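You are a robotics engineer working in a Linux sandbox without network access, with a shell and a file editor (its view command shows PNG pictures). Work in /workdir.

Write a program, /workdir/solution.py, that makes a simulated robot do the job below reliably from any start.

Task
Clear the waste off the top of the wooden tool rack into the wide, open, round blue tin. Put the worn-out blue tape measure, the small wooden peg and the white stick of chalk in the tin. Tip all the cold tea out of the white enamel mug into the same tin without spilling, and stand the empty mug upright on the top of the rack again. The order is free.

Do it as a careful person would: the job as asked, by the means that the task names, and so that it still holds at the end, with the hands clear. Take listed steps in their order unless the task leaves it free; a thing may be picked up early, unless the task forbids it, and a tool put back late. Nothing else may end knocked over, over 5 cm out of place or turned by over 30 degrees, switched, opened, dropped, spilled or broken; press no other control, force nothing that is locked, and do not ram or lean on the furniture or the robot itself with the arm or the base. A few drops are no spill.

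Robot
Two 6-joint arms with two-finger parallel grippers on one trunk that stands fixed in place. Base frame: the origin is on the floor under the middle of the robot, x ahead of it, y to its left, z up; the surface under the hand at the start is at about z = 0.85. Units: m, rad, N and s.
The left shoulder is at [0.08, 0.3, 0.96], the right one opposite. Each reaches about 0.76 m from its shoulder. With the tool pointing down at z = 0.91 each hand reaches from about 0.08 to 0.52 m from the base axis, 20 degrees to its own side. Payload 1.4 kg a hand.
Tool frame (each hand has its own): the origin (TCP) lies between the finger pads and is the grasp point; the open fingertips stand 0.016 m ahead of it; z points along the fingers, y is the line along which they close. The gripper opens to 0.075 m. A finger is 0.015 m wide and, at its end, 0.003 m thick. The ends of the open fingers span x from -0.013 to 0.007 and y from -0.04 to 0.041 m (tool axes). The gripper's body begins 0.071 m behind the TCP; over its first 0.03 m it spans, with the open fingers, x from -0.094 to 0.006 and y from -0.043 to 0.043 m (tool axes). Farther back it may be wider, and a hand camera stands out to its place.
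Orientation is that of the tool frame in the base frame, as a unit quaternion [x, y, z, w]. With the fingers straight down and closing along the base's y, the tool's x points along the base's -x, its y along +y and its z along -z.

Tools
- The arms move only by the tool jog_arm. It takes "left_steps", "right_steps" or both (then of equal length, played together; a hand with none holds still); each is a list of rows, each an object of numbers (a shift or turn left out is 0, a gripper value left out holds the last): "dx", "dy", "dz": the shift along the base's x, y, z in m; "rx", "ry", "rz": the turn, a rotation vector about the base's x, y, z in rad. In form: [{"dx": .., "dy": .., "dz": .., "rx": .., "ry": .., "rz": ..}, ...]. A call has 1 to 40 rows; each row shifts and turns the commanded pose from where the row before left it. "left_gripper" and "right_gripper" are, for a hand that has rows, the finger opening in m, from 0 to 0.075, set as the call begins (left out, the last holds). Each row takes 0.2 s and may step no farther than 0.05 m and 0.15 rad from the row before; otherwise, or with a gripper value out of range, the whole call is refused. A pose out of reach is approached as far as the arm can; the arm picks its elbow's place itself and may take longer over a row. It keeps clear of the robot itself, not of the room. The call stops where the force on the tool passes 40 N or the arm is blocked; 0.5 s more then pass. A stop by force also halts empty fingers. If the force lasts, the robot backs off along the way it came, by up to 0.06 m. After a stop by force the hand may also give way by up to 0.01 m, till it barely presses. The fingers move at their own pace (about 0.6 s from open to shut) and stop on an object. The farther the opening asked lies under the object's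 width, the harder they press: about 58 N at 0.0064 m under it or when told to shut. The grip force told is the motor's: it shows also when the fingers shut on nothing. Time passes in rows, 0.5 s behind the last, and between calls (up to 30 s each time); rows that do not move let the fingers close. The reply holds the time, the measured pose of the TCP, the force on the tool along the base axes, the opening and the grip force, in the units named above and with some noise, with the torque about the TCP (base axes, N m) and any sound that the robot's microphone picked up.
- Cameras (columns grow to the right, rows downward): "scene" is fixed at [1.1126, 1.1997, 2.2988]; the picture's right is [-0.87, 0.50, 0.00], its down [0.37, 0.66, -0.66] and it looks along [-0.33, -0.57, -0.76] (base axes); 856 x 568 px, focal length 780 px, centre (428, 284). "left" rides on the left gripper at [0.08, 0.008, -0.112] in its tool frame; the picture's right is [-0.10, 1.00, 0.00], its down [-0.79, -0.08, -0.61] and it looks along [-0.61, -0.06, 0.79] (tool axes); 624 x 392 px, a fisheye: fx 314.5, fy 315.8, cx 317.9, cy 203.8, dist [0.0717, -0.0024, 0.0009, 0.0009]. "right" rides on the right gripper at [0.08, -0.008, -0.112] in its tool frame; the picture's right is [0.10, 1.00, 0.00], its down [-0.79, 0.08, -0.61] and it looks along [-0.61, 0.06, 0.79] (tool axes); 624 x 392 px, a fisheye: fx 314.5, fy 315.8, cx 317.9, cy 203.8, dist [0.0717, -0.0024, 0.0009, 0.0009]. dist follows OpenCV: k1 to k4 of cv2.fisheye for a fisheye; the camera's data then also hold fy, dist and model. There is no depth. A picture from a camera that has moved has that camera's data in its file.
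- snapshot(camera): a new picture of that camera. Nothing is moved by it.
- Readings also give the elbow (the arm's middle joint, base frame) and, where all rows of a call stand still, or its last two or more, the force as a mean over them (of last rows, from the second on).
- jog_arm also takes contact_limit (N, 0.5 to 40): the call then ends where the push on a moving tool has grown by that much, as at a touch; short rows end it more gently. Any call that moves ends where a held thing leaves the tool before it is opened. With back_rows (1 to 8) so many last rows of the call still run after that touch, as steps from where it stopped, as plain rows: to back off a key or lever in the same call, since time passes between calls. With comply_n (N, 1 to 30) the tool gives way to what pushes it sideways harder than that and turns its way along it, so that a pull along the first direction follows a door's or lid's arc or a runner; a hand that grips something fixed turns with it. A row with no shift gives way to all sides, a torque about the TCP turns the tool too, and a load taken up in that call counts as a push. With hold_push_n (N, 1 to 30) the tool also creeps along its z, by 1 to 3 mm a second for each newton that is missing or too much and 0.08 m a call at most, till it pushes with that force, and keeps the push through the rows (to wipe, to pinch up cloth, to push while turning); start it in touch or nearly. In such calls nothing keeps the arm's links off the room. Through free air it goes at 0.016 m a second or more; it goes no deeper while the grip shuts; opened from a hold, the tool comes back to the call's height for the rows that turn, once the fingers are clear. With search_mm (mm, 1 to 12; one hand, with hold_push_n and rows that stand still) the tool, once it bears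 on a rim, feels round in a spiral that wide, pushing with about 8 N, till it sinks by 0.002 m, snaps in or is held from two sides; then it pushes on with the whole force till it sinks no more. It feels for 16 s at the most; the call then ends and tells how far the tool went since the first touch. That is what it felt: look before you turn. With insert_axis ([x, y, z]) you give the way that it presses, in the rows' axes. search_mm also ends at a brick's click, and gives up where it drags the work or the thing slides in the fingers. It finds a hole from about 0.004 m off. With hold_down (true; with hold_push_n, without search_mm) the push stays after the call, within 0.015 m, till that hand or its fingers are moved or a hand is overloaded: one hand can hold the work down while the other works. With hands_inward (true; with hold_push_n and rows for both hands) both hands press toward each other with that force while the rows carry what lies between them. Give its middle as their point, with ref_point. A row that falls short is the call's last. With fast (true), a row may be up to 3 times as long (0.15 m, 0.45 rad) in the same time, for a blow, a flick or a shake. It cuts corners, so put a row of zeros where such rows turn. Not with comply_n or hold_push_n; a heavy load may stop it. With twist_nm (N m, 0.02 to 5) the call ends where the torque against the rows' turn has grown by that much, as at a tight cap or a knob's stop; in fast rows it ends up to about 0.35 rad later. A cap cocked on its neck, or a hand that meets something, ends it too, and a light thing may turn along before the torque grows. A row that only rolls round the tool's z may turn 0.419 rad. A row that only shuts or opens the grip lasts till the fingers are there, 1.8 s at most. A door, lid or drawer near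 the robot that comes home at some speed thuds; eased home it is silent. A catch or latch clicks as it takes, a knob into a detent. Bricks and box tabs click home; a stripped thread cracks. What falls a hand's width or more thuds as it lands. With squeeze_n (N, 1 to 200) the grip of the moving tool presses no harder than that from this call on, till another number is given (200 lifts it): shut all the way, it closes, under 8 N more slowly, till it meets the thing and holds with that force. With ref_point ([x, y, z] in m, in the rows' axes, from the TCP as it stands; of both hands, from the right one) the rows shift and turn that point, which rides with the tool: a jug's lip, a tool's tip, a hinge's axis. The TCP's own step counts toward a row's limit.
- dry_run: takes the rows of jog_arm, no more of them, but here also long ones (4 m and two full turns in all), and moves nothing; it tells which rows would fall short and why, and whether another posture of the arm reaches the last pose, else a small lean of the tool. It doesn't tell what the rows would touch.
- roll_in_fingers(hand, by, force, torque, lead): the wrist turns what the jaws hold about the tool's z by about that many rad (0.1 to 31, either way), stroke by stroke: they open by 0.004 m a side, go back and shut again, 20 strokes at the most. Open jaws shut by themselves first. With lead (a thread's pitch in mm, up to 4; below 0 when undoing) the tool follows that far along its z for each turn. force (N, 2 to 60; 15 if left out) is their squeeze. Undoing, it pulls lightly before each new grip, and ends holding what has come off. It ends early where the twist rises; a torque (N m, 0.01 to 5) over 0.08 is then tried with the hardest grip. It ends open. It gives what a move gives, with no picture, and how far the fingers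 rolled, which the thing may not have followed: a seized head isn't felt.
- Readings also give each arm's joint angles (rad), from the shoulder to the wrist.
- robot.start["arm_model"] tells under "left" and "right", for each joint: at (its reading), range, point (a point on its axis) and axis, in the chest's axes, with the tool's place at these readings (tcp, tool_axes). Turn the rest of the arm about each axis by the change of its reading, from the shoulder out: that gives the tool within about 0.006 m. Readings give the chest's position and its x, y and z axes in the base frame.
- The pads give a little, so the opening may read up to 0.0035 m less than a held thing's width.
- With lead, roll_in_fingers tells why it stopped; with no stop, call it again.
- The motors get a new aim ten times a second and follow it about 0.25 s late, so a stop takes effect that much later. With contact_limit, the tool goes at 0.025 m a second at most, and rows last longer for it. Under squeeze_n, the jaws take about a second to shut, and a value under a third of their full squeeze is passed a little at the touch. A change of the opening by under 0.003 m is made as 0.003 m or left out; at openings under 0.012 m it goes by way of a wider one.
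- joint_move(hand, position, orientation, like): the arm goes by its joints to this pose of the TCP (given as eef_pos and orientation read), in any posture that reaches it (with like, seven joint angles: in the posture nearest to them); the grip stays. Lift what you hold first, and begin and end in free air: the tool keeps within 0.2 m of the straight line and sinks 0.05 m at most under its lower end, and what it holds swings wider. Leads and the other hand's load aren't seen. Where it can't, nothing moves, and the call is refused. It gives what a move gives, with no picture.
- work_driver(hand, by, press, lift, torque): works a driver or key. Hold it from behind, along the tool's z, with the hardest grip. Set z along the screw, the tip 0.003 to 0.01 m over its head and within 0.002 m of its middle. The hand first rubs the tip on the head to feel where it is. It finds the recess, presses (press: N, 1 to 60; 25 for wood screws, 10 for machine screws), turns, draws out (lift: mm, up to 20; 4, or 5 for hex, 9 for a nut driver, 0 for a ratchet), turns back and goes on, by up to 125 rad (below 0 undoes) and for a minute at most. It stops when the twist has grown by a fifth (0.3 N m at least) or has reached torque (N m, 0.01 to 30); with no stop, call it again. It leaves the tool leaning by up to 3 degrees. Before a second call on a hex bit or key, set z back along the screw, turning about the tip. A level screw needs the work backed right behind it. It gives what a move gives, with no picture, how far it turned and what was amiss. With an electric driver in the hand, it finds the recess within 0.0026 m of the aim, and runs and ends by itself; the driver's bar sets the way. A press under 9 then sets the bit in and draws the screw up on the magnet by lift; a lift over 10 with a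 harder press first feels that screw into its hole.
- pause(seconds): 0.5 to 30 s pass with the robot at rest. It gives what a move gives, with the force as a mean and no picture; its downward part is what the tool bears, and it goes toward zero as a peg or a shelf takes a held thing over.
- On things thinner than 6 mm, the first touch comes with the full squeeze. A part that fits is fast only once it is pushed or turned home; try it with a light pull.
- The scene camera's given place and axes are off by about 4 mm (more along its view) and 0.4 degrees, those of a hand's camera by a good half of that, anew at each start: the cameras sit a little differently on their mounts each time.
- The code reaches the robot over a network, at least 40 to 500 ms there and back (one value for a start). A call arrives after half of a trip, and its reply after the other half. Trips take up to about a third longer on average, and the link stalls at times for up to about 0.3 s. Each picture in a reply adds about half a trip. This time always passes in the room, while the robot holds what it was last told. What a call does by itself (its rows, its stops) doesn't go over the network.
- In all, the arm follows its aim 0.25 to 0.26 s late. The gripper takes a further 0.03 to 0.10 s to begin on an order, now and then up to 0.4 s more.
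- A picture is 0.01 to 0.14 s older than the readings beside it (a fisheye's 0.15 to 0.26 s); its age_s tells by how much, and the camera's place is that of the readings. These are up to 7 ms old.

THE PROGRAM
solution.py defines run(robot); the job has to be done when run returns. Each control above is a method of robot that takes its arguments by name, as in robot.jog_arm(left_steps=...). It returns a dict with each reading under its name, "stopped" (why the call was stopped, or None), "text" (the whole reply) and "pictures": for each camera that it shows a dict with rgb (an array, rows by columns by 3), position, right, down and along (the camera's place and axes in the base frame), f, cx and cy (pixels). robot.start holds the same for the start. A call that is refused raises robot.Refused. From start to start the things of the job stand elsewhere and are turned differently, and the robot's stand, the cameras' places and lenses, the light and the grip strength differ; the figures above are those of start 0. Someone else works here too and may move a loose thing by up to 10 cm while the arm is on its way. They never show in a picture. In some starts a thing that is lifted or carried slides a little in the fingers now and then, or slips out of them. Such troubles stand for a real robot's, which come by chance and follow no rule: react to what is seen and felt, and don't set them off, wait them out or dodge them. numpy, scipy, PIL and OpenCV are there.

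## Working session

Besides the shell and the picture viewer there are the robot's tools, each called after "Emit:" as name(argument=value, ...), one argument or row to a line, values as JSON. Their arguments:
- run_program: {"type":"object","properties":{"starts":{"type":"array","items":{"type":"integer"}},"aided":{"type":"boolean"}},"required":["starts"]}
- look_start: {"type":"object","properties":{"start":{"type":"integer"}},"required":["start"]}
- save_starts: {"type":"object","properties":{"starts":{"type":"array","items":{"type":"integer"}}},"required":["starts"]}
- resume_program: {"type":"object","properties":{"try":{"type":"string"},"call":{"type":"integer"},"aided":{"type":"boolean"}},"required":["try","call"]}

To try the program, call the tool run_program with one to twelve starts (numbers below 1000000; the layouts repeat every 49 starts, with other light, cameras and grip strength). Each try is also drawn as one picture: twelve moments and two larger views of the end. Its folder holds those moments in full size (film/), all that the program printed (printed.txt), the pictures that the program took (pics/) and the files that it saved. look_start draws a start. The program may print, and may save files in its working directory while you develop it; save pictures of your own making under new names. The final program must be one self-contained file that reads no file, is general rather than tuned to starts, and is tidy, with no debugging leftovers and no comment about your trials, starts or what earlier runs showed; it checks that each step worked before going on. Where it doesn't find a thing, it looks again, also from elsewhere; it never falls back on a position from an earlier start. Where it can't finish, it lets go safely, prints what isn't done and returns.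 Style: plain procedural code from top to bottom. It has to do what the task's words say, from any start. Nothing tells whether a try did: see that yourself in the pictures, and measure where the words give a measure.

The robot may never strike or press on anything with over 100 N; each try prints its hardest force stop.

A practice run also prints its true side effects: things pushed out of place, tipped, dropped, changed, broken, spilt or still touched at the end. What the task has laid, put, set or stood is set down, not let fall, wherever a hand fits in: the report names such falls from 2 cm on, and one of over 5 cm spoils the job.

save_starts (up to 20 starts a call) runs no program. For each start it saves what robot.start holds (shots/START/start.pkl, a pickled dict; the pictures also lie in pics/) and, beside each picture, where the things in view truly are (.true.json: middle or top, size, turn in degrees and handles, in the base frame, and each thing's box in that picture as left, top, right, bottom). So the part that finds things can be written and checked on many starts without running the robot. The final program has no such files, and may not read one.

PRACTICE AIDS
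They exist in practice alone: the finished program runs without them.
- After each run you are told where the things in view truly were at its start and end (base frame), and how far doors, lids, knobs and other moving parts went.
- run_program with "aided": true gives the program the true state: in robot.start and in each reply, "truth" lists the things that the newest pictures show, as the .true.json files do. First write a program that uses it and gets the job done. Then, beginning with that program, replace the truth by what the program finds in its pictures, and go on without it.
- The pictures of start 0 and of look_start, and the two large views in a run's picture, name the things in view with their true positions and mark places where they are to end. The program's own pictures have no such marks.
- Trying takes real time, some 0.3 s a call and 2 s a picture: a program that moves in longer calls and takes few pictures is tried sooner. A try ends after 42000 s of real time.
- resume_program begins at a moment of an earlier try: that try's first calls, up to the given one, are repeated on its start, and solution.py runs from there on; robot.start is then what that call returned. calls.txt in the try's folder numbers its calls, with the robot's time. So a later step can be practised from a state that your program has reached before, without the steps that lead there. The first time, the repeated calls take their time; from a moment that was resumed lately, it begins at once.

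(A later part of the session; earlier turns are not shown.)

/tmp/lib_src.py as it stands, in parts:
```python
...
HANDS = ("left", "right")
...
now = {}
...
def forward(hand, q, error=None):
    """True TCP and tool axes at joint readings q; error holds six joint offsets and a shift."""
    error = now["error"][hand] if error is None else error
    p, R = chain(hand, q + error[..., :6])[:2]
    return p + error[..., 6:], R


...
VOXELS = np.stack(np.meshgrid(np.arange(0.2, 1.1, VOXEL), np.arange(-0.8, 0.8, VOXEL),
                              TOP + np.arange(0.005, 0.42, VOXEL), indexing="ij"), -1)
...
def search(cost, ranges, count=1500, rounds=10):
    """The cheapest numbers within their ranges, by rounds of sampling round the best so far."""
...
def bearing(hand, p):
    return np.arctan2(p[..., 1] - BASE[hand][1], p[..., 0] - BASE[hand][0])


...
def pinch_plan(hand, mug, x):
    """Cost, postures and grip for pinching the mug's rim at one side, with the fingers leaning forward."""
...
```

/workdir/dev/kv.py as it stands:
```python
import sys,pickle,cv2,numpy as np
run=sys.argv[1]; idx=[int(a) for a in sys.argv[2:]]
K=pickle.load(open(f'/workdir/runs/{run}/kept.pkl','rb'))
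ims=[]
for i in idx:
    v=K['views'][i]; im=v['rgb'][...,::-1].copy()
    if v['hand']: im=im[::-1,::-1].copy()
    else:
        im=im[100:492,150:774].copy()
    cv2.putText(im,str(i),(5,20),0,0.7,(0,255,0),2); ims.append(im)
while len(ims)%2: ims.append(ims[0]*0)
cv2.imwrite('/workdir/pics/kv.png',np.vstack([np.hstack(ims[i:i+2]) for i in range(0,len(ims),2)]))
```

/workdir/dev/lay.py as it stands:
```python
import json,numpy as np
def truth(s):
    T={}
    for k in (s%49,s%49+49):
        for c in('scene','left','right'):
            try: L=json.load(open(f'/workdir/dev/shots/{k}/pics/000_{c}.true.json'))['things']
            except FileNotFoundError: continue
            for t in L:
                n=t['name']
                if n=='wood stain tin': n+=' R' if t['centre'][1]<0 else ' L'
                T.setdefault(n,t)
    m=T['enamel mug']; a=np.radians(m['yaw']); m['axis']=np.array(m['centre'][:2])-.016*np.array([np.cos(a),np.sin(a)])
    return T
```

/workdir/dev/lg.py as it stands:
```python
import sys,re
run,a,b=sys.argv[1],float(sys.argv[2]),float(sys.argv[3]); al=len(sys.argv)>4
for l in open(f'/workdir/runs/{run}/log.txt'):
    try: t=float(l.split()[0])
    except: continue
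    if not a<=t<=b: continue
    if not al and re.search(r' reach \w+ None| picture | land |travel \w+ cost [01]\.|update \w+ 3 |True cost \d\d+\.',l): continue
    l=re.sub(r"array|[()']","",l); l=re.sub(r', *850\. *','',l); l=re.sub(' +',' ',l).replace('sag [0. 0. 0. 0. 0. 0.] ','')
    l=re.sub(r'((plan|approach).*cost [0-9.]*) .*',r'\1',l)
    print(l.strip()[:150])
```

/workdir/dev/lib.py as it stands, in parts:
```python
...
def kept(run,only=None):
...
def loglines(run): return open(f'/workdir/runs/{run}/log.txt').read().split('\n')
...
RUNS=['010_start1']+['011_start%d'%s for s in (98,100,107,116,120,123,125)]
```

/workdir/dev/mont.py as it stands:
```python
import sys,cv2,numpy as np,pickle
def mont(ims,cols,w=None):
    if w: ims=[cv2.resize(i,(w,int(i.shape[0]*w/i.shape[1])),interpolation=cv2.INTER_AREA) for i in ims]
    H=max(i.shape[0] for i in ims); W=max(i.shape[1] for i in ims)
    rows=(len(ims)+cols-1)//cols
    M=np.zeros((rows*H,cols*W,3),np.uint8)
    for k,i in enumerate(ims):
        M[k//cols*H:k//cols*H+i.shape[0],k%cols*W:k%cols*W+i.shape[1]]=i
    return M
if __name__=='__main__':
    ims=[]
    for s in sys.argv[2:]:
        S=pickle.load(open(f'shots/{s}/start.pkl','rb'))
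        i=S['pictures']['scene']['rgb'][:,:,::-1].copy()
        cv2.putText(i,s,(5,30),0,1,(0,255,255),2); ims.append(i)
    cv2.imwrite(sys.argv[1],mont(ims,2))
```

Emit:
run_program(
  starts=[107,131],
)

```text
start 107: the program ran to its end; ended at 818 s after 391 calls; force stops 0; side effects: none; picture: runs/012_start107/film.png
truly, at the start (base frame, m): tape measure middle [0.496, -0.244, 0.883], turned -79.0 degrees; biscuit tin middle [0.646, -0.131, 0.892], turned -6.0 degrees; chalk stick middle [0.528, 0.07, 0.856], turned -123.0 degrees; beech peg middle [0.577, 0.172, 0.859], turned -38.0 degrees; enamel mug middle [0.699, 0.262, 0.89], turned -177.0 degrees; wood stain tin middle [0.621, -0.44, 0.912], turned -90.0 degrees; crane pendant in button middle [0.514, -0.64, 0.909], slid to -0.0 (shut 0.0, open 0.004); crane pendant out button middle [0.566, -0.64, 0.909], slid to -0.0 (shut 0.0, open 0.004); crane pendant middle [0.6, -0.64, 0.875], turned -90.0 degrees; crane pendant down button middle [0.618, -0.64, 0.909], slid to -0.0 (shut 0.0, open 0.004); wood screw box middle [0.53, -0.1, 0.525], turned -91.0 degrees; crane pendant up button middle [0.67, -0.64, 0.909], slid to -0.0 (shut 0.0, open 0.004); wood stain tin middle [0.82, 0.42, 0.912], turned -60.0 degrees
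truly, at the end (base frame, m): tape measure middle [0.617, -0.174, 0.887], turned -155.0 degrees; biscuit tin middle [0.64, -0.163, 0.892], turned 1.0 degrees; beech peg middle [0.686, -0.192, 0.863], turned 87.0 degrees; enamel mug middle [0.496, 0.019, 0.89], turned -178.0 degrees; crane pendant in button middle [0.514, -0.64, 0.909], slid to -0.0 (shut 0.0, open 0.004); wood stain tin middle [0.621, -0.44, 0.912], turned -90.0 degrees; crane pendant out button middle [0.566, -0.64, 0.909], slid to -0.0 (shut 0.0, open 0.004); crane pendant down button middle [0.618, -0.64, 0.909], slid to -0.0 (shut 0.0, open 0.004)
truly, parts that move: crane pendant in button slides from 0 (shut) to 4 (open) mm: -0 at the start, -0 to -0 on the way, -0 at the end; crane pendant out button slides from 0 (shut) to 4 (open) mm: -0 at the start, -0 to -0 on the way, -0 at the end; crane pendant down button slides from 0 (shut) to 4 (open) mm: -0 at the start, -0 to -0 on the way, -0 at the end; crane pendant up button slides from 0 (shut) to 4 (open) mm: -0 at the start, -0 to -0 on the way, -0 at the end; crane pendant stop switch turns from 0 (shut) to 90 (open) degrees: 0 at the start, 0 to 0 on the way, 0 at the end

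start 131: the program ran to its end; ended at 450 s after 190 calls; force stops 0; side effects: none; picture: runs/012_start131/film.png
truly, at the start (base frame, m): tape measure middle [0.507, -0.334, 0.883], turned -101.0 degrees; biscuit tin middle [0.642, -0.277, 0.892], turned 90.0 degrees; chalk stick middle [0.44, 0.154, 0.856], turned 82.0 degrees; beech peg middle [0.515, 0.29, 0.859], turned -97.0 degrees; enamel mug middle [0.559, 0.05, 0.89], turned 102.0 degrees; crane pendant in button middle [0.464, -0.64, 0.909], slid to -0.0 (shut 0.0, open 0.004); crane pendant out button middle [0.516, -0.64, 0.909], slid to -0.0 (shut 0.0, open 0.004); crane pendant middle [0.55, -0.64, 0.875], turned -90.0 degrees; crane pendant down button middle [0.568, -0.64, 0.909], slid to -0.0 (shut 0.0, open 0.004); wood stain tin middle [0.62, -0.499, 0.912], turned -90.0 degrees; crane pendant up button middle [0.62, -0.64, 0.909], slid to -0.0 (shut 0.0, open 0.004); wood stain tin middle [0.77, 0.42, 0.912], turned -60.0 degrees; crane pendant stop switch middle [0.682, -0.64, 0.915], turned to 0.0 degrees (shut 0.0, open 90.0)
truly, at the end (base frame, m): tape measure middle [0.648, -0.303, 0.887], turned -169.0 degrees; biscuit tin middle [0.642, -0.277, 0.892], turned 90.0 degrees; chalk stick middle [0.617, -0.274, 0.86], turned -3.0 degrees; beech peg middle [0.645, -0.227, 0.863], turned 146.0 degrees; enamel mug middle [0.502, 0.005, 0.89], turned 62.0 degrees; tool rack top top [0.65, -0.15, 0.85], turned -90.0 degrees; crane pendant in button middle [0.464, -0.64, 0.909], slid to -0.0 (shut 0.0, open 0.004); crane pendant out button middle [0.516, -0.64, 0.909], slid to -0.0 (shut 0.0, open 0.004); wood stain tin middle [0.62, -0.499, 0.912], turned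 -90.0 degrees; crane pendant down button middle [0.568, -0.64, 0.909], slid to -0.0 (shut 0.0, open 0.004); crane pendant middle [0.55, -0.64, 0.875], turned -90.0 degrees; crane pendant up button middle [0.62, -0.64, 0.909], slid to -0.0 (shut 0.0, open 0.004)
truly, parts that move: crane pendant in button slides from 0 (shut) to 4 (open) mm: -0 at the start, -0 to -0 on the way, -0 at the end; crane pendant out button slides from 0 (shut) to 4 (open) mm: -0 at the start, -0 to -0 on the way, -0 at the end; crane pendant down button slides from 0 (shut) to 4 (open) mm: -0 at the start, -0 to -0 on the way, -0 at the end; crane pendant up button slides from 0 (shut) to 4 (open) mm: -0 at the start, -0 to -0 on the way, -0 at the end; crane pendant stop switch turns from 0 (shut) to 90 (open) degrees: 0 at the start, 0 to 0 on the way, 0 at the end
```

```bash
cd /workdir; cat runs/012_start107/printed.txt; python dev/lg.py 012_start107 0 900 | grep -v ' local \| glance ' | cut -c1-140
```

```text
47 calibrated left 0.63 [-0.2 -0.4 -0.6 -0.3 1.2 -1.5] [-4.5 -1.3 1.1]
47 calibrated right 0.79 [-0. -0.2 -0.5 0.2 -0.6 1.4] [-7.2 -0.6 -0.9]
47 update tin 11 tin, [ 644.8, -133.4], yaw 0 score 0.83/0.07 sight 3.65
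47 update mug 11 mug, [716.8, 264.1], yaw -176 score 0.84/0.14 sight 2.89
47 update chalk 11 chalk, [528.2, 69.9], yaw 57 score 0.92/0.23 sight 5.34
47 update peg 11 peg, [578.5, 171.8], yaw 142 score 0.59/0.30 sight 4.19
47 update tape 11 tape, [ 496.5, -246.4], yaw 101 score 0.55/0.30 sight 4.73
47 plan left chalk None cost 13.7
47 plan right chalk None cost 1.5
72 update chalk 1 chalk, [527.9, 70.2], yaw 57 score 0.86/0.12 sight 1.00
82 grasp right chalk w 0.0111 12.3 None
85 approach right cost 1.1
103 ===== chalk True 102.8
103 plan left peg None cost 18.9
103 plan right peg None cost 10.4
103 plan left peg right cost 4.0
119 update peg 1 peg, [577.6, 171.8], yaw 141 score 0.66/0.38 sight 1.00
129 grasp left peg w 0.0189 16.7 None
133 approach left cost 2.7
150 ===== peg False 149.5
150 plan left peg None cost 13.2
150 plan right peg None cost 32.4
150 plan right peg right cost 35.7
150 ===== peg False 149.5
201 calibrated left 0.62 [-0.4 -0.3 0.1 -1.2 1.4 -1.7] [-6. 0.3 4.4]
201 calibrated right 0.67 [-0.2 -0.2 -0.4 0.1 -0.7 1.2] [-8. 0.9 -0.4]
201 update tin 11 tin, [ 644.8, -132.9], yaw 0 score 0.83/0.12 sight 3.63
201 update mug 11 mug, [716.6, 264.1], yaw -176 score 0.79/0.10 sight 3.14
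201 update peg 11 peg, [503. , -13.1], yaw 145 score 0.50/0.32 sight 6.33
201 update tape 11 tape, [ 495.9, -246.5], yaw 99 score 0.63/0.35 sight 3.86
201 plan left peg None cost 13.1
201 plan right peg None cost 1.7
226 update peg 1 peg, [502.3, -13.1], yaw 147 score 0.72/0.37 sight 1.00
236 grasp right peg w 0.0189 16.8 None
239 approach right cost 1.1
259 ===== peg True 259.3
259 plan left mug None cost 25.1
259 plan left mug right cost 0.5
277 rim score 0.71 [-4.3 -3.6 1.5] along -4.0
283 grasp left mug w 0.0090 55.7 None
286 reach left held up miss [-16.4 -3.5 -47. ] w 0.0090
295 ===== mug False 295.0
341 calibrated left 0.64 [-0.2 -0.5 -0.8 -0. 1.3 -1.5] [-3.5 -1.4 0.9]
341 calibrated right 0.77 [ 0. -0.2 -0.4 0.1 -0.7 1.4] [-6.9 -0.7 -0.2]
341 update tin 11 tin, [ 644.8, -133.1], yaw 0 score 0.81/0.11 sight 3.73
341 update mug 11 mug, [731.8, 266.7], yaw -164 score 0.74/0.12 sight 2.90
341 update tape 11 tape, [ 496.9, -246.3], yaw 99 score 0.59/0.32 sight 4.71
341 plan left mug None cost 5.7
341 plan left mug right cost 0.6
366 rim score 0.67 [-2.6 -3.5 1.7] along -2.6
371 grasp left mug w 0.0102 55.8 None
375 reach left held up miss [-12.5 0.2 -51.2] w 0.0099
385 ===== mug False 385.4
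431 calibrated left 0.64 [-0.2 -0.4 -0.6 -0.3 1.2 -1.5] [-4.4 -0.2 1.6]
431 calibrated right 0.75 [-0.2 -0.3 -0.4 0.2 -0.6 1.3] [-6.3 0.6 -0.4]
431 update tin 11 tin, [ 644.9, -133.3], yaw 0 score 0.81/0.07 sight 3.65
431 update mug 11 mug, [742.3, 270.1], yaw -160 score 0.77/0.12 sight 2.81
431 update tape 11 tape, [ 496.7, -245.8], yaw 102 score 0.55/0.28 sight 4.79
431 plan left mug None cost 5.9
431 plan left mug right cost 0.7
456 rim score 0.62 [-8.8 1.7 3.7] along -9.5
462 grasp left mug w 0.0105 55.7 None
465 reach left held up miss [-11.2 0.7 -52.9] w 0.0105
475 ===== mug False 475.1
521 calibrated left 0.64 [-0.2 -0.4 -0.4 -0.6 1.1 -1.5] [-4.9 0.6 2.3]
521 calibrated right 0.75 [-0. -0.3 -0.1 -0. -0.5 1.4] [-6.7 -0.9 0.9]
521 update tin 11 tin, [ 645. , -133.3], yaw 0 score 0.81/0.07 sight 3.32
521 update mug 11 mug, [756.1, 275.8], yaw -152 score 0.80/0.05 sight 2.46
521 update tape 11 tape, [ 496.4, -246.6], yaw 100 score 0.52/0.27 sight 5.02
521 plan left mug None cost 6.0
521 plan left mug right cost 1.1
546 rim score 0.63 [-7.7 3.6 6.3] along -9.3
552 grasp left mug w 0.0078 56.3 None
558 in hand score 0.23 rim shift [ 4. 6.5 12.1] turn [-2.9 -3.2 4.8] up [ -3.9 -12.9 55.4]
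558 approach left cost 0.5
566 in hand score 0.53 rim shift [-3.8 3.9 -2.6] turn [-1.8 -9.2 3.7] up [-8.8 -1.5 56.3]
574 reach left held up miss [12.6 -1.7 23.6] w 0.0036
575 in hand score 0.37 rim shift [ 9.4 -2. -6.7] turn [ -0.1 -10.4 2. ] up [-8.4 1.3 56.4]
575 approach left cost 0.2
584 in hand score 0.70 rim shift [-5.7 2.5 10.1] turn [-2.3 11.1 -0.9] up [12.1 0.3 55.7]
592 reach left held up miss [ 9.9 -1.4 15.6] w 0.0036
593 in hand score 0.41 rim shift [17.8 -5.1 7.4] turn [ -3.5 -10.2 6.1] up [-6.1 -7.2 56.2]
593 approach left cost 0.2
599 in hand score 0.84 rim shift [-12.7 -4. 7.1] turn [-3.5 11.2 -1.5] up [12.7 -0.2 55.6]
614 ===== mug False 614.2
614 plan left tape None cost 17.6
614 plan right tape None cost 1.4
626 update tape 1 tape, [ 498.6, -241.4], yaw 92 score 0.60/0.36 sight 0.77
633 grasp right tape w 0.0318 56.3 None
637 approach right cost 0.6
658 ===== tape True 657.5
658 plan left mug None cost 26.7
658 plan left mug right cost 0.4
674 rim score 0.80 [7.2 3.2 3.6] along 4.4
680 grasp left mug w 0.0084 55.7 None
686 in hand score 1.08 rim shift [-6.2 -0.7 11.6] turn [-0.1 5.6 0. ] up [-0.2 -5.5 56.7]
686 approach left cost 0.4
694 in hand score 1.07 rim shift [-0.4 -2.5 3.5] turn [-0.8 0.6 0.8] up [-0.3 -1.8 57. ]
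706 ===== mug False 705.9
706 plan left mug None cost 6.1
706 plan right mug None cost 23.4
715 rim score 0.52 [-9.6 2.1 4.3] along -9.9
720 grasp left mug w 0.0081 56.4 None
726 in hand score 0.82 rim shift [ 1.5 3.6 -1.2] turn [ -0.1 -10.4 1.7] up [-16.4 -3.5 54.5]
726 approach left cost 10.1
726 in hand score 0.82 rim shift [-4.8 -5.3 5.9] turn [-0.6 -0.6 1.5] up [-17.4 -4.8 54.1]
726 approach left cost 8.3
739 in hand score 0.71 rim shift [-2.1 7.3 1. ] turn [ 0.2 0.3 -0.4] up [-14.5 -13.1 53.6]
774 in hand score 0.82 rim shift [ 5.9 -3.9 -3.8] turn [ 0.4 0.6 -0.6] up [-11.2 -14.4 54. ]
774 approach left cost 0.0
781 in hand score 0.92 rim shift [-0.5 -3.4 -0.4] turn [-0.6 -0.5 0.9] up [ 0.7 -0.2 57. ]
781 again cost 0.0
781 approach left cost 0.0
787 in hand score 0.91 rim shift [ 0.2 0.9 -0.2] turn [ 0.7 0.9 -1. ] up [ 1.3 1.5 57. ]
818 update mug 4 mug, [512.8, 19.2], yaw -176 score 1.06/0.05 sight 2.58
818 tea left 0 of 103
818 tea left 0 of 98
818 tea left 0 of 105
818 tea None 0 of 105
818 ===== mug True 817.7
818 cpu 215.002206876
```

View /workdir/runs/012_start107/film.png

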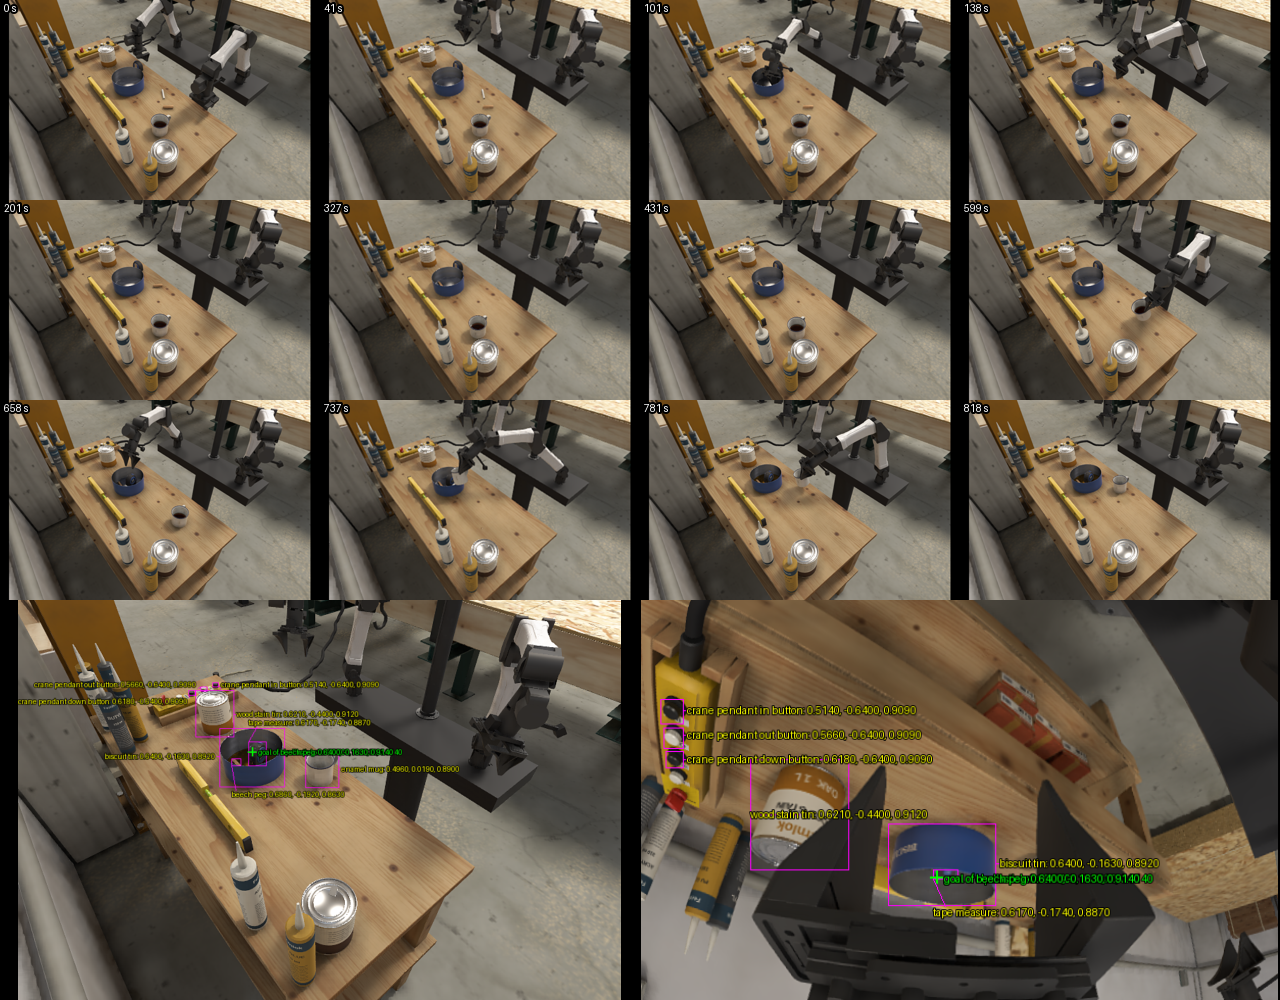

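```bash
cd /workdir; python dev/lg.py 012_start107 277 296 a | cut -c1-150; echo; python dev/lg.py 012_start107 546 615 a | grep -v 'glance\|update\|right\|None$'| cut -c1-150; echo;  python dev/lg.py 012_start107 680 790 a | grep -v 'glance\|right\|None$'| cut -c1-150
```

```text
277 reach left None miss [-3.9 3.3 3.7] w 0.0450
277 picture 40 left
277 local left match 0.58 [-0.3 -1.8 -3. ]
277 rim score 0.71 [-4.3 -3.6 1.5] along -4.0
280 reach left None miss [-0.1 -0.9 2.4] sag [-3.4 8.7 8.8 -8.8 4.5 -4.4] w 0.0450
283 grasp left mug w 0.0090 55.7 None
286 reach left held up miss [-16.4 -3.5 -47. ] w 0.0090
288 reach left None miss [-4.8 -0.6 -3. ] w 0.0090
290 land left miss [ 2.7 -1.4 10.3] depth 0.0030 [3.0, -0.5, 2.3]
290 land left miss [ 6.5 -1.9 10.2] depth 0.0090 [8.1, 0.7, 4.0]
295 reach left None miss [ 0.8 -0.3 -8.8] w 0.0450
295 ===== mug False 295.0
295 travel left cost 1.4

546 reach left None miss [-2.6 1.4 8.4] w 0.0450
546 picture 76 left
546 local left match 0.00 [0. 0. 0.]
546 rim score 0.63 [-7.7 3.6 6.3] along -9.3
550 reach left None miss [-0.6 -0.4 -0. ] sag [ 2.4 16.1 9.8 -10.3 -0.2 -6.8] w 0.0450
558 reach left None miss [ -5. 1.7 -15.2] sag [ 3.5 -25.3 -12. -15.2 10.2 10.6] w 0.0036
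558 picture 77 left
558 local left match 0.00 [0. 0. 0.]
558 in hand score 0.23 rim shift [ 4. 6.5 12.1] turn [-2.9 -3.2 4.8] up [ -3.9 -12.9 55.4]
558 approach left cost 0.5
558 travel left cost 0.9
566 reach left None miss [-2.2 2.9 -3. ] sag [ -1.1 -24.5 -11.9 -44.6 -3.5 0.4] w 0.0036
566 picture 80 left
566 local left match 0.82 [-2. 1.9 -3.3]
566 in hand score 0.53 rim shift [-3.8 3.9 -2.6] turn [-1.8 -9.2 3.7] up [-8.8 -1.5 56.3]
574 reach left held up miss [12.6 -1.7 23.6] w 0.0036
575 reach left None miss [ -4.4 4. -15.9] w 0.0036
575 picture 81 left
575 local left match 0.42 [-1.8 0.7 -3. ]
575 in hand score 0.37 rim shift [ 9.4 -2. -6.7] turn [ -0.1 -10.4 2. ] up [-8.4 1.3 56.4]
575 approach left cost 0.2
575 travel left cost 0.8
584 reach left None miss [-3.3 1.3 -5.7] sag [ 3.9 -0.5 -12.5 -17.7 -17.6 -3.2] w 0.0036
584 picture 84 left
584 local left match 0.52 [ 2.2 -3. -6.3]
584 in hand score 0.70 rim shift [-5.7 2.5 10.1] turn [-2.3 11.1 -0.9] up [12.1 0.3 55.7]
592 reach left held up miss [ 9.9 -1.4 15.6] w 0.0036
593 reach left None miss [ -8.6 -0.5 -24. ] w 0.0033
593 picture 85 left
593 local left match 0.68 [-1.2 -0.8 -2.7]
593 in hand score 0.41 rim shift [17.8 -5.1 7.4] turn [ -3.5 -10.2 6.1] up [-6.1 -7.2 56.2]
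593 approach left cost 0.2
593 travel left cost 0.3
599 reach left None miss [-3.1 0.4 -3.4] sag [ 3.5 7.2 -32.3 -6. -22. -14. ] w 0.0033
599 picture 88 left
599 local left match 0.37 [ 1.3 -3.2 -5.2]
599 in hand score 0.84 rim shift [-12.7 -4. 7.1] turn [-3.5 11.2 -1.5] up [12.7 -0.2 55.6]
606 reach left None miss [ 5.9 -1.5 5.8] sag [ 0.5 2.6 12.8 -25.3 -8.9 -8.9] w 0.0033
608 land left miss [ 8.2 -0.3 18.1] depth 0.0040 [-2.5, 0.0, 2.6]
608 land left miss [ 8.5 -0.8 16.9] depth 0.0100 [-0.9, 0.7, 4.1]
609 land left miss [10.8 -0.3 16.1] depth 0.0160 [-0.3, 0.5, 5.7]
614 reach left None miss [ -0.8 0. -10.6] w 0.0447
614 ===== mug False 614.2
614 plan left tape None cost 17.6
614 travel left cost 1.1

686 reach left None miss [0.9 0.9 1.9] sag [ 5. -27.3 -26.4 -38.2 -6.6 -1.1] w 0.0084
686 picture 97 left
686 local left match 0.25 [-0.8 -5.2 -4.3]
686 in hand score 1.08 rim shift [-6.2 -0.7 11.6] turn [-0.1 5.6 0. ] up [-0.2 -5.5 56.7]
686 approach left cost 0.4
686 travel left cost 0.7
694 reach left None miss [-0.5 1.2 6.4] sag [ 0.2 -16.4 -7.3 -43.7 -12.4 -9.8] w 0.0081
694 picture 100 left
694 local left match 0.76 [-0.9 1.7 -2.8]
694 in hand score 1.07 rim shift [-0.4 -2.5 3.5] turn [-0.8 0.6 0.8] up [-0.3 -1.8 57. ]
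694 update tin 3 tin, [ 645.6, -135.4], yaw 0 score 0.35/0.22 sight 1.21
699 reach left None miss [-0.6 -0.3 1.4] sag [ 2.9 -5.1 -5. -54.4 -15.4 -12.2] w 0.0078
701 land left miss [-3.2 1.6 -1.8] depth 0.0040 [-3.4, 0.6, 2.9]
702 land left miss [-3.1 -1. -1.6] depth 0.0072 [-2.7, 3.0, 2.6]
706 reach left None miss [-1.7 -0.1 -8.9] w 0.0450
706 ===== mug False 705.9
706 plan left mug None cost 6.1
706 travel left cost 0.3
715 reach left None miss [ 0.2 -0.3 -4.4] w 0.0450
715 picture 101 left
715 local left match 0.00 [0. 0. 0.]
715 rim score 0.52 [-9.6 2.1 4.3] along -9.9
718 reach left None miss [ 0. -0.9 0.9] sag [ 0.5 12. 1.7 -9.7 -2.9 3.2] w 0.0450
726 reach left None miss [-2.5 2.4 -4.5] sag [ 0.6 -25.3 -16.7 -58.3 5.1 1. ] w 0.0081
726 picture 102 left
726 local left match 0.00 [0. 0. 0.]
726 in hand score 0.82 rim shift [ 1.5 3.6 -1.2] turn [ -0.1 -10.4 1.7] up [-16.4 -3.5 54.5]
726 approach left cost 10.1
726 picture 103 left
726 local left match 0.00 [0. 0. 0.]
726 in hand score 0.82 rim shift [-4.8 -5.3 5.9] turn [-0.6 -0.6 1.5] up [-17.4 -4.8 54.1]
726 approach left cost 8.3
726 travel left cost 1.3
739 reach left None miss [ 6.4 -4.2 14.7] sag [ 3.5 18.8 -34. -17.8 5.3 6.8] w 0.0081
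739 picture 106 left
739 local left match 0.00 [0. 0. 0.]
739 in hand score 0.71 rim shift [-2.1 7.3 1. ] turn [ 0.2 0.3 -0.4] up [-14.5 -13.1 53.6]
739 update tin 3 tin, [ 645.6, -135.1], yaw 0 score 0.31/0.11 sight 0.80
745 reach left None miss [ 4.2 -6. 10.7] sag [ 6.5 9.4 3.6 27.3 17.8 22. ] w 0.0081
749 reach left None miss [ -3.3 -10.5 1. ] sag [17.9 8.8 13.1 13.5 31. 35.3] w 0.0081
754 reach left None miss [-0.2 1.8 -7.7] sag [ -2.8 4.6 -7.6 -42.3 -13.8 -1.6] w 0.0081
756 reach left None miss [-2.1 -3. -1.5] sag [ -2.8 4.6 -7.6 -42.3 -13.8 -1.6] w 0.0081
759 reach left None miss [-3.5 -5.2 -6.3] sag [ -2.8 4.6 -7.6 -42.3 -13.8 -1.6] w 0.0078
762 reach left None miss [-3.3 -5.7 -4. ] sag [ -2.8 4.6 -7.6 -42.3 -13.8 -1.6] w 0.0078
774 reach left None miss [ 1. -0.1 4.7] sag [-18.3 6.4 -12.5 -12.5 -60. -36. ] w 0.0078
774 picture 109 left
774 local left match 0.00 [0. 0. 0.]
774 in hand score 0.82 rim shift [ 5.9 -3.9 -3.8] turn [ 0.4 0.6 -0.6] up [-11.2 -14.4 54. ]
774 approach left cost 0.0
774 travel left cost 1.8
781 reach left None miss [-2.7 -4.6 -4.6] sag [ 2.2 -12.8 -4.8 -27. -24.9 -13.4] w 0.0078
781 picture 112 left
781 local left match 0.67 [-2.2 0.3 -3.2]
781 in hand score 0.92 rim shift [-0.5 -3.4 -0.4] turn [-0.6 -0.5 0.9] up [ 0.7 -0.2 57. ]
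781 update tin 3 tin, [ 635.8, -159.4], yaw 0 score 0.20/0.09 sight 1.32
781 again cost 0.0
781 approach left cost 0.0
781 travel left cost 0.1
787 reach left None miss [-2.8 -3.2 2.5] sag [ 2.2 -12.8 -4.8 -27. -24.9 -13.4] w 0.0078
787 picture 115 left
787 local left match 0.73 [-1.7 1. -2.9]
787 in hand score 0.91 rim shift [ 0.2 0.9 -0.2] turn [ 0.7 0.9 -1. ] up [ 1.3 1.5 57. ]
787 update tin 3 tin, [ 639.4, -167.4], yaw 0 score 0.30/0.08 sight 1.30
```

```bash
cd /workdir; cat > dev/sh.py <<'EOF'
import sys,cv2,numpy as np
run=sys.argv[1]; ims=[]
for i in sys.argv[2:]:
    im=cv2.imread(f'/workdir/runs/{run}/show_{int(i):03d}.jpg'); cv2.putText(im,i,(5,20),0,0.7,(0,0,255),2); ims.append(im)
while len(ims)%2: ims.append(ims[0]*0)
cv2.imwrite('/workdir/pics/sh.png',np.vstack([np.hstack(ims[i:i+2]) for i in range(0,len(ims),2)]))
EOF
python dev/sh.py 012_start107 76 77 80 84 97 101 102 106; python dev/kv.py 012_start107 104 107 108 110; grep -h -A3 "grasp .* mug" runs/01[01]*/log.txt runs/012_start131/log.txt| grep reach | cut -c1-130; grep "plan left mug None" runs/012_start107/log.txt | tail -1; grep "726 approach" runs/012_start107/log.txt
```

```text
185 reach left None miss [-0.7  0.  -6.1] sag [ -2.7 -30.6 -12.8 -42.9  -5.8   1.7] w 0.0094
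662 reach left None miss [-2.2  0.7 -1.5] sag [ -4.5 -56.3   6.4 -77.1   1.3  -4.1] w 0.0096
293 reach left None miss [-1.   2.2 -3.5] sag [ -1.7 -37.1 -16.  -49.8   4.9  -1.6] w 0.0093
359 reach left None miss [-0.7  0.1 -0.7] sag [ -0.7 -27.9 -27.4 -43.6   6.4   1.9] w 0.0096
171 reach left None miss [0.1 0.3 0.2] sag [  0.6 -29.  -12.2 -28.7 -15.9   3.9] w 0.0104
289 reach left None miss [-0.9 -0.8 -5.2] sag [ -2.7 -32.8 -12.4 -45.8   3.3   2.7] w 0.0096
350 reach right None miss [-1.5 -2.8 -5.9] sag [ -2.6 -20.8 -12.4 -22.3   6.9   2.9] w 0.0086
239 reach right None miss [-1.8 -0.4 -2.4] sag [  0.2 -33.3 -23.4 -46.7   9.1  -4.4] w 0.0088
187 reach left None miss [-1.5  1.4 -8.1] sag [  0.1 -37.1  10.7 -45.6  -6.   -4.3] w 0.0104
313 reach right None miss [-1.2 -1.9 -5.3] sag [  0.6 -35.4  -6.8 -28.5   6.7   3.5] w 0.0084
706 plan left mug None cost 6.1 [0.339, 1.185, 0.957, 0.006, 0.023, -0.196, 0.168, -0.445, 2.055, -0.043, 0.049, 0.041, 0.032, 0.18, 0.138, 0.135]
726 approach left cost 10.1 [-0.267, 0.113, -0.511, 1.998, -0.05, 0.07, 0.044, 0.037, 0.15, 0.139, 0.12]
726 approach left cost 8.3 [-0.426, 0.016, -0.653, 2.072, -0.051, 0.064, 0.044, 0.041, 0.15, 0.133, 0.117]
```

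View /workdir/pics/sh.png

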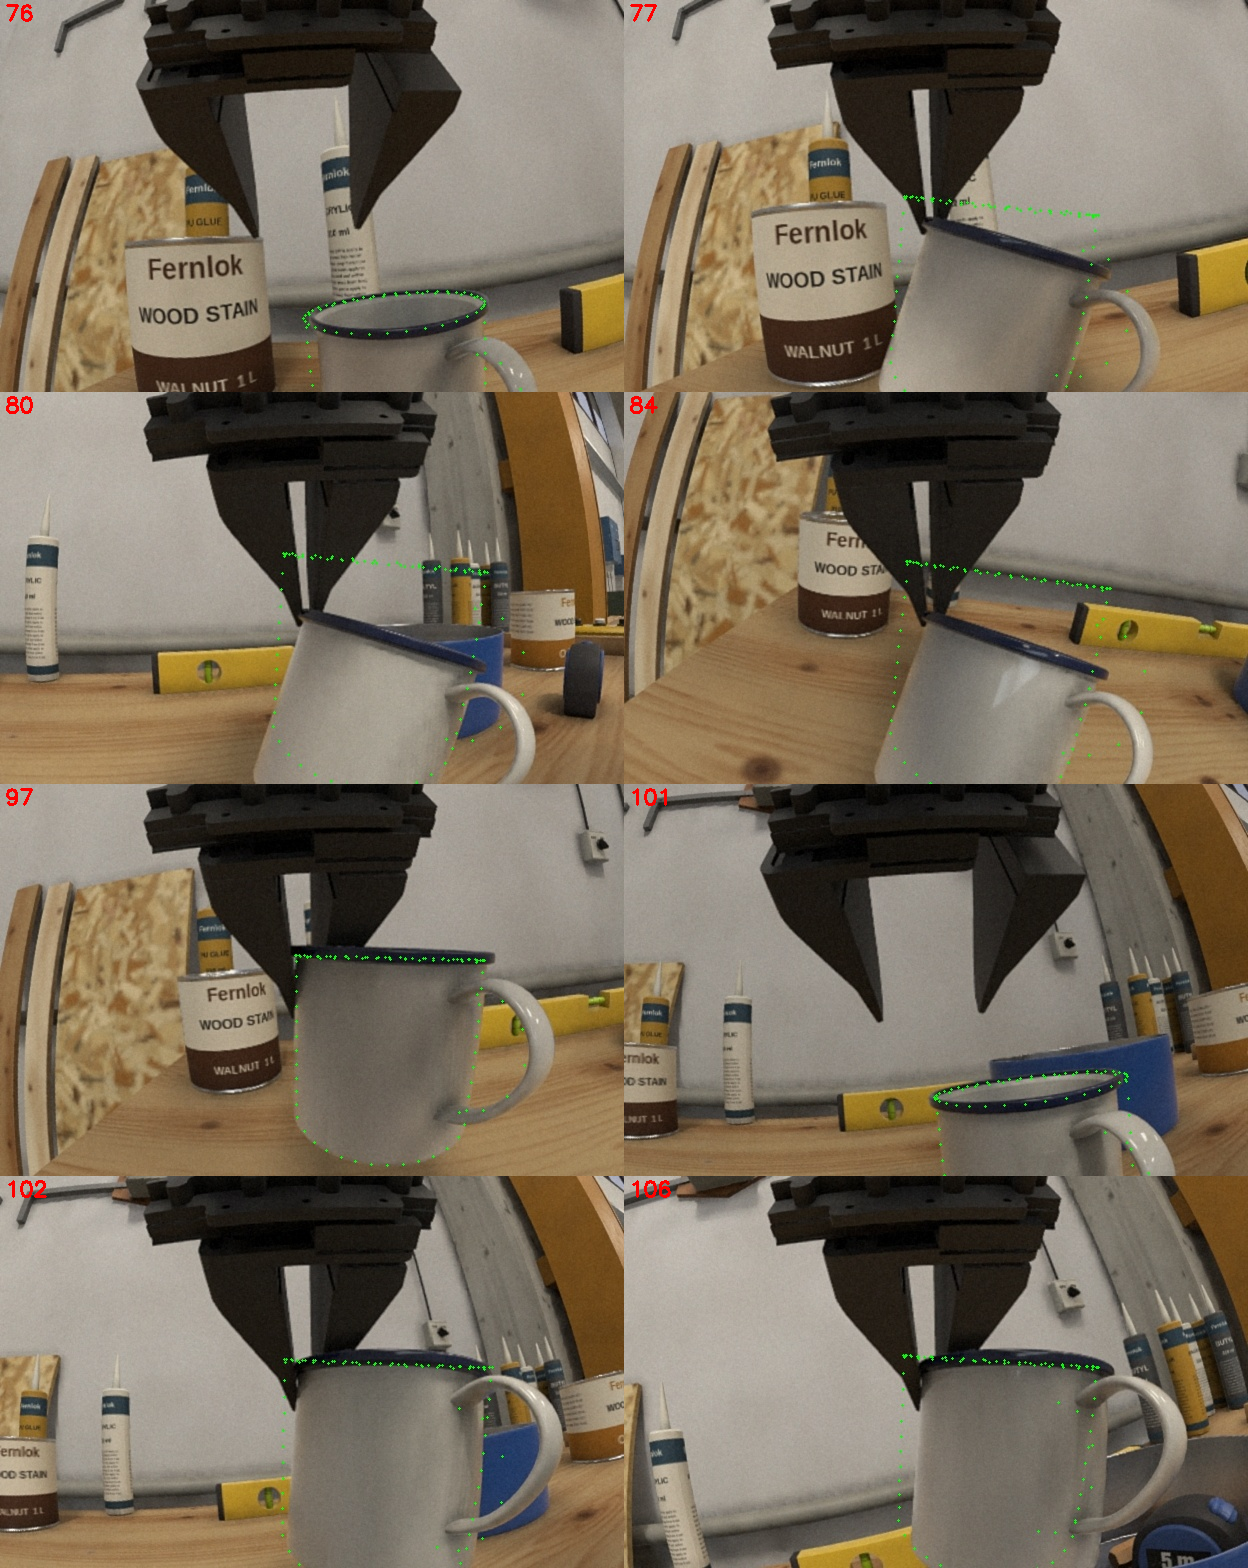

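View /workdir/pics/kv.png

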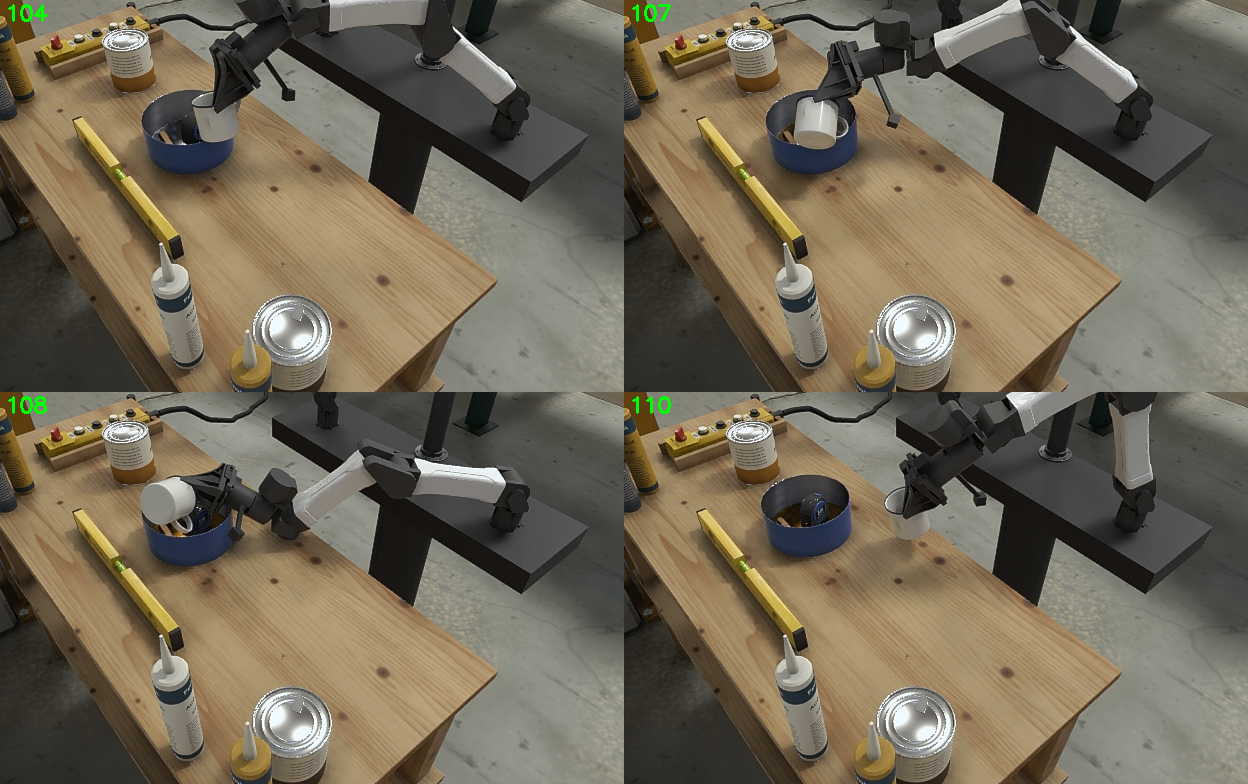

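```bash
cd /workdir; cat runs/012_start131/printed.txt; python dev/lg.py 012_start131 0 900 | grep -v ' local \| glance ' | cut -c1-120 | tail -n +8; grep "521 plan left mug right" runs/012_start107/log.txt; cat > dev/t35.py <<'EOF'
from lib import *
D=[]
for run in RUNS+['012_start107','012_start131']:
    groups=[];last=None
    for l in loglines(run):
        if ' picture ' in l: last=int(l.split()[2])
        elif re.search('grasp .* mug',l): groups.append([last])
        elif ' in hand ' in l: groups[-1].append(last)
    groups=[g for g in groups if len(g)>1]
    if not groups: continue
    K,V=kept(run,list(range(11))+sum(groups,[]))
    for g in groups:
        h=V[g[0]]; p,R=forward(h['hand'],h['q']); m=h['things']['mug']
        tilt=np.arccos(-R[2,2]); side=-np.sign((m['p']-p)@R[:,1])
        heading=np.arctan2(R[1,2],R[0,2])
        x=np.array([[heading-bearing(h['hand'],m['p']),tilt,side,0.009,0]])
        now['clutter']=np.ones(VOXELS.shape[:3]); now['reading']={k+'_joint angles':[0,0,0,1,1,1,0] for k in HANDS}
        grip=pinch_plan(h['hand'],m,x)[2]
        D.append(dict(run=run,idx=g[1:],tilt=np.degrees(tilt),grip=(grip[0][0],grip[1][0]),views=[K['views'][i] for i in g[1:]],pine=now['pine'],mount=now['mount'],error=now['error']))
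        print(run,g,'%.0f'%np.degrees(tilt),side)
pickle.dump(D,open('inhand.pkl','wb'))
EOF
cd dev; python t35.py
```

```text
52 plan left chalk None cost 13.6
52 plan right chalk None cost 1.0
79 update chalk 1 chalk, [444.1, 156.6], yaw 82 score 0.87/0.53 sight 1.00
90 grasp right chalk w 0.0112 15.8 None
94 approach right cost 0.6
116 ===== chalk True 116.1
116 plan left peg None cost 15.7
116 plan right peg None cost 15.0
116 plan left peg right cost 0.5
133 update peg 1 peg, [518.3, 291.7], yaw 82 score 0.66/0.38 sight 1.00
145 grasp left peg w 0.0192 16.4 None
148 approach left cost 0.1
170 ===== peg False 169.8
170 plan left peg None cost 13.6
170 plan right peg None cost 31.6
170 plan right peg right cost 35.6
170 ===== peg False 169.8
226 calibrated left 0.76 [ 0.1 0.3 0.2 3.3 2.4 -2.2] [16.1 -4.2 1.1]
226 calibrated right 0.68 [ 0.4 0. 0.1 2. -1.8 0.2] [10.4 3. -1.1]
226 update tin 11 tin, [ 646.3, -276.9], yaw 0 score 0.71/0.09 sight 2.74
226 update mug 11 mug, [568.1, 36.5], yaw 104 score 0.91/0.06 sight 4.02
226 update peg 11 peg, [460. , -88.8], yaw 128 score 0.65/0.27 sight 4.46
226 update tape 11 tape, [ 512.4, -333.6], yaw 82 score 0.62/0.35 sight 3.76
226 plan left peg None cost 13.6
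226 plan right peg None cost 1.0
251 update peg 1 peg, [458. , -88.5], yaw 127 score 0.72/0.25 sight 1.00
264 grasp right peg w 0.0192 16.1 None
267 approach right cost 0.8
287 ===== peg True 287.2
287 plan left mug None cost 57.4
287 plan right mug None cost 0.6
302 rim score 0.82 [-2. -2.5 1. ] along -3.2
308 grasp right mug w 0.0084 54.9 None
313 in hand score 1.03 rim shift [-6. 0.9 2.9] turn [ 0.2 -1.1 -0.3] up [ 5.7 -6. 56.4]
313 approach right cost 0.5
324 in hand score 0.92 rim shift [ 1.7 -1.1 -2.1] turn [-0.5 -0.2 0.4] up [ 0.3 -20.4 53.2]
359 in hand score 0.90 rim shift [ 0.8 0.4 -1. ] turn [ 0.2 -0.3 -0.3] up [ -3.4 -20.1 53.2]
359 approach right cost 0.1
367 in hand score 1.19 rim shift [-2.3 -0.8 10. ] turn [-0.1 2.1 -0.1] up [ 2.3 0.4 57. ]
402 update mug 4 mug, [501.7, -6.7], yaw 64 score 0.90/0.00 sight 2.49
402 tea right 0 of 94
402 tea right 0 of 105
402 tea right 0 of 96
402 tea None 0 of 105
402 ===== mug True 402.3
402 plan left tape None cost 48.9
402 plan right tape None cost 2.1
411 update tape 1 tape, [ 511.5, -331.4], yaw 79 score 0.67/0.48 sight 0.73
418 grasp right tape w 0.0320 55.1 None
422 approach right cost 1.3
443 ===== tape True 442.9
450 cpu 109.423266606
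521 plan left mug right cost 1.1 [0.253, 1.109, 0.74, 0.005, 0.022, 0.027, -1.0, 0.057, 0.0]
010_start1 [22, 23, 29] 54 -1.0
011_start98 [26, 27, 33] 62 -1.0
011_start100 [67, 68, 74] 73 1.0
011_start107 [31, 32] 56 1.0
011_start107 [41, 42, 43] 65 -1.0
011_start116 [19, 20, 26] 53 -1.0
011_start120 [28, 29] 52 -1.0
011_start120 [35, 36, 42] 52 -1.0
011_start125 [25, 26, 32] 58 1.0
012_start107 [76, 77, 80, 81, 84, 85, 88] 64 1.0
012_start107 [96, 97, 100] 49 1.0
012_start107 [101, 102, 103, 106, 109, 112, 115] 67 1.0
012_start131 [40, 41, 44, 47, 50] 57 1.0
```

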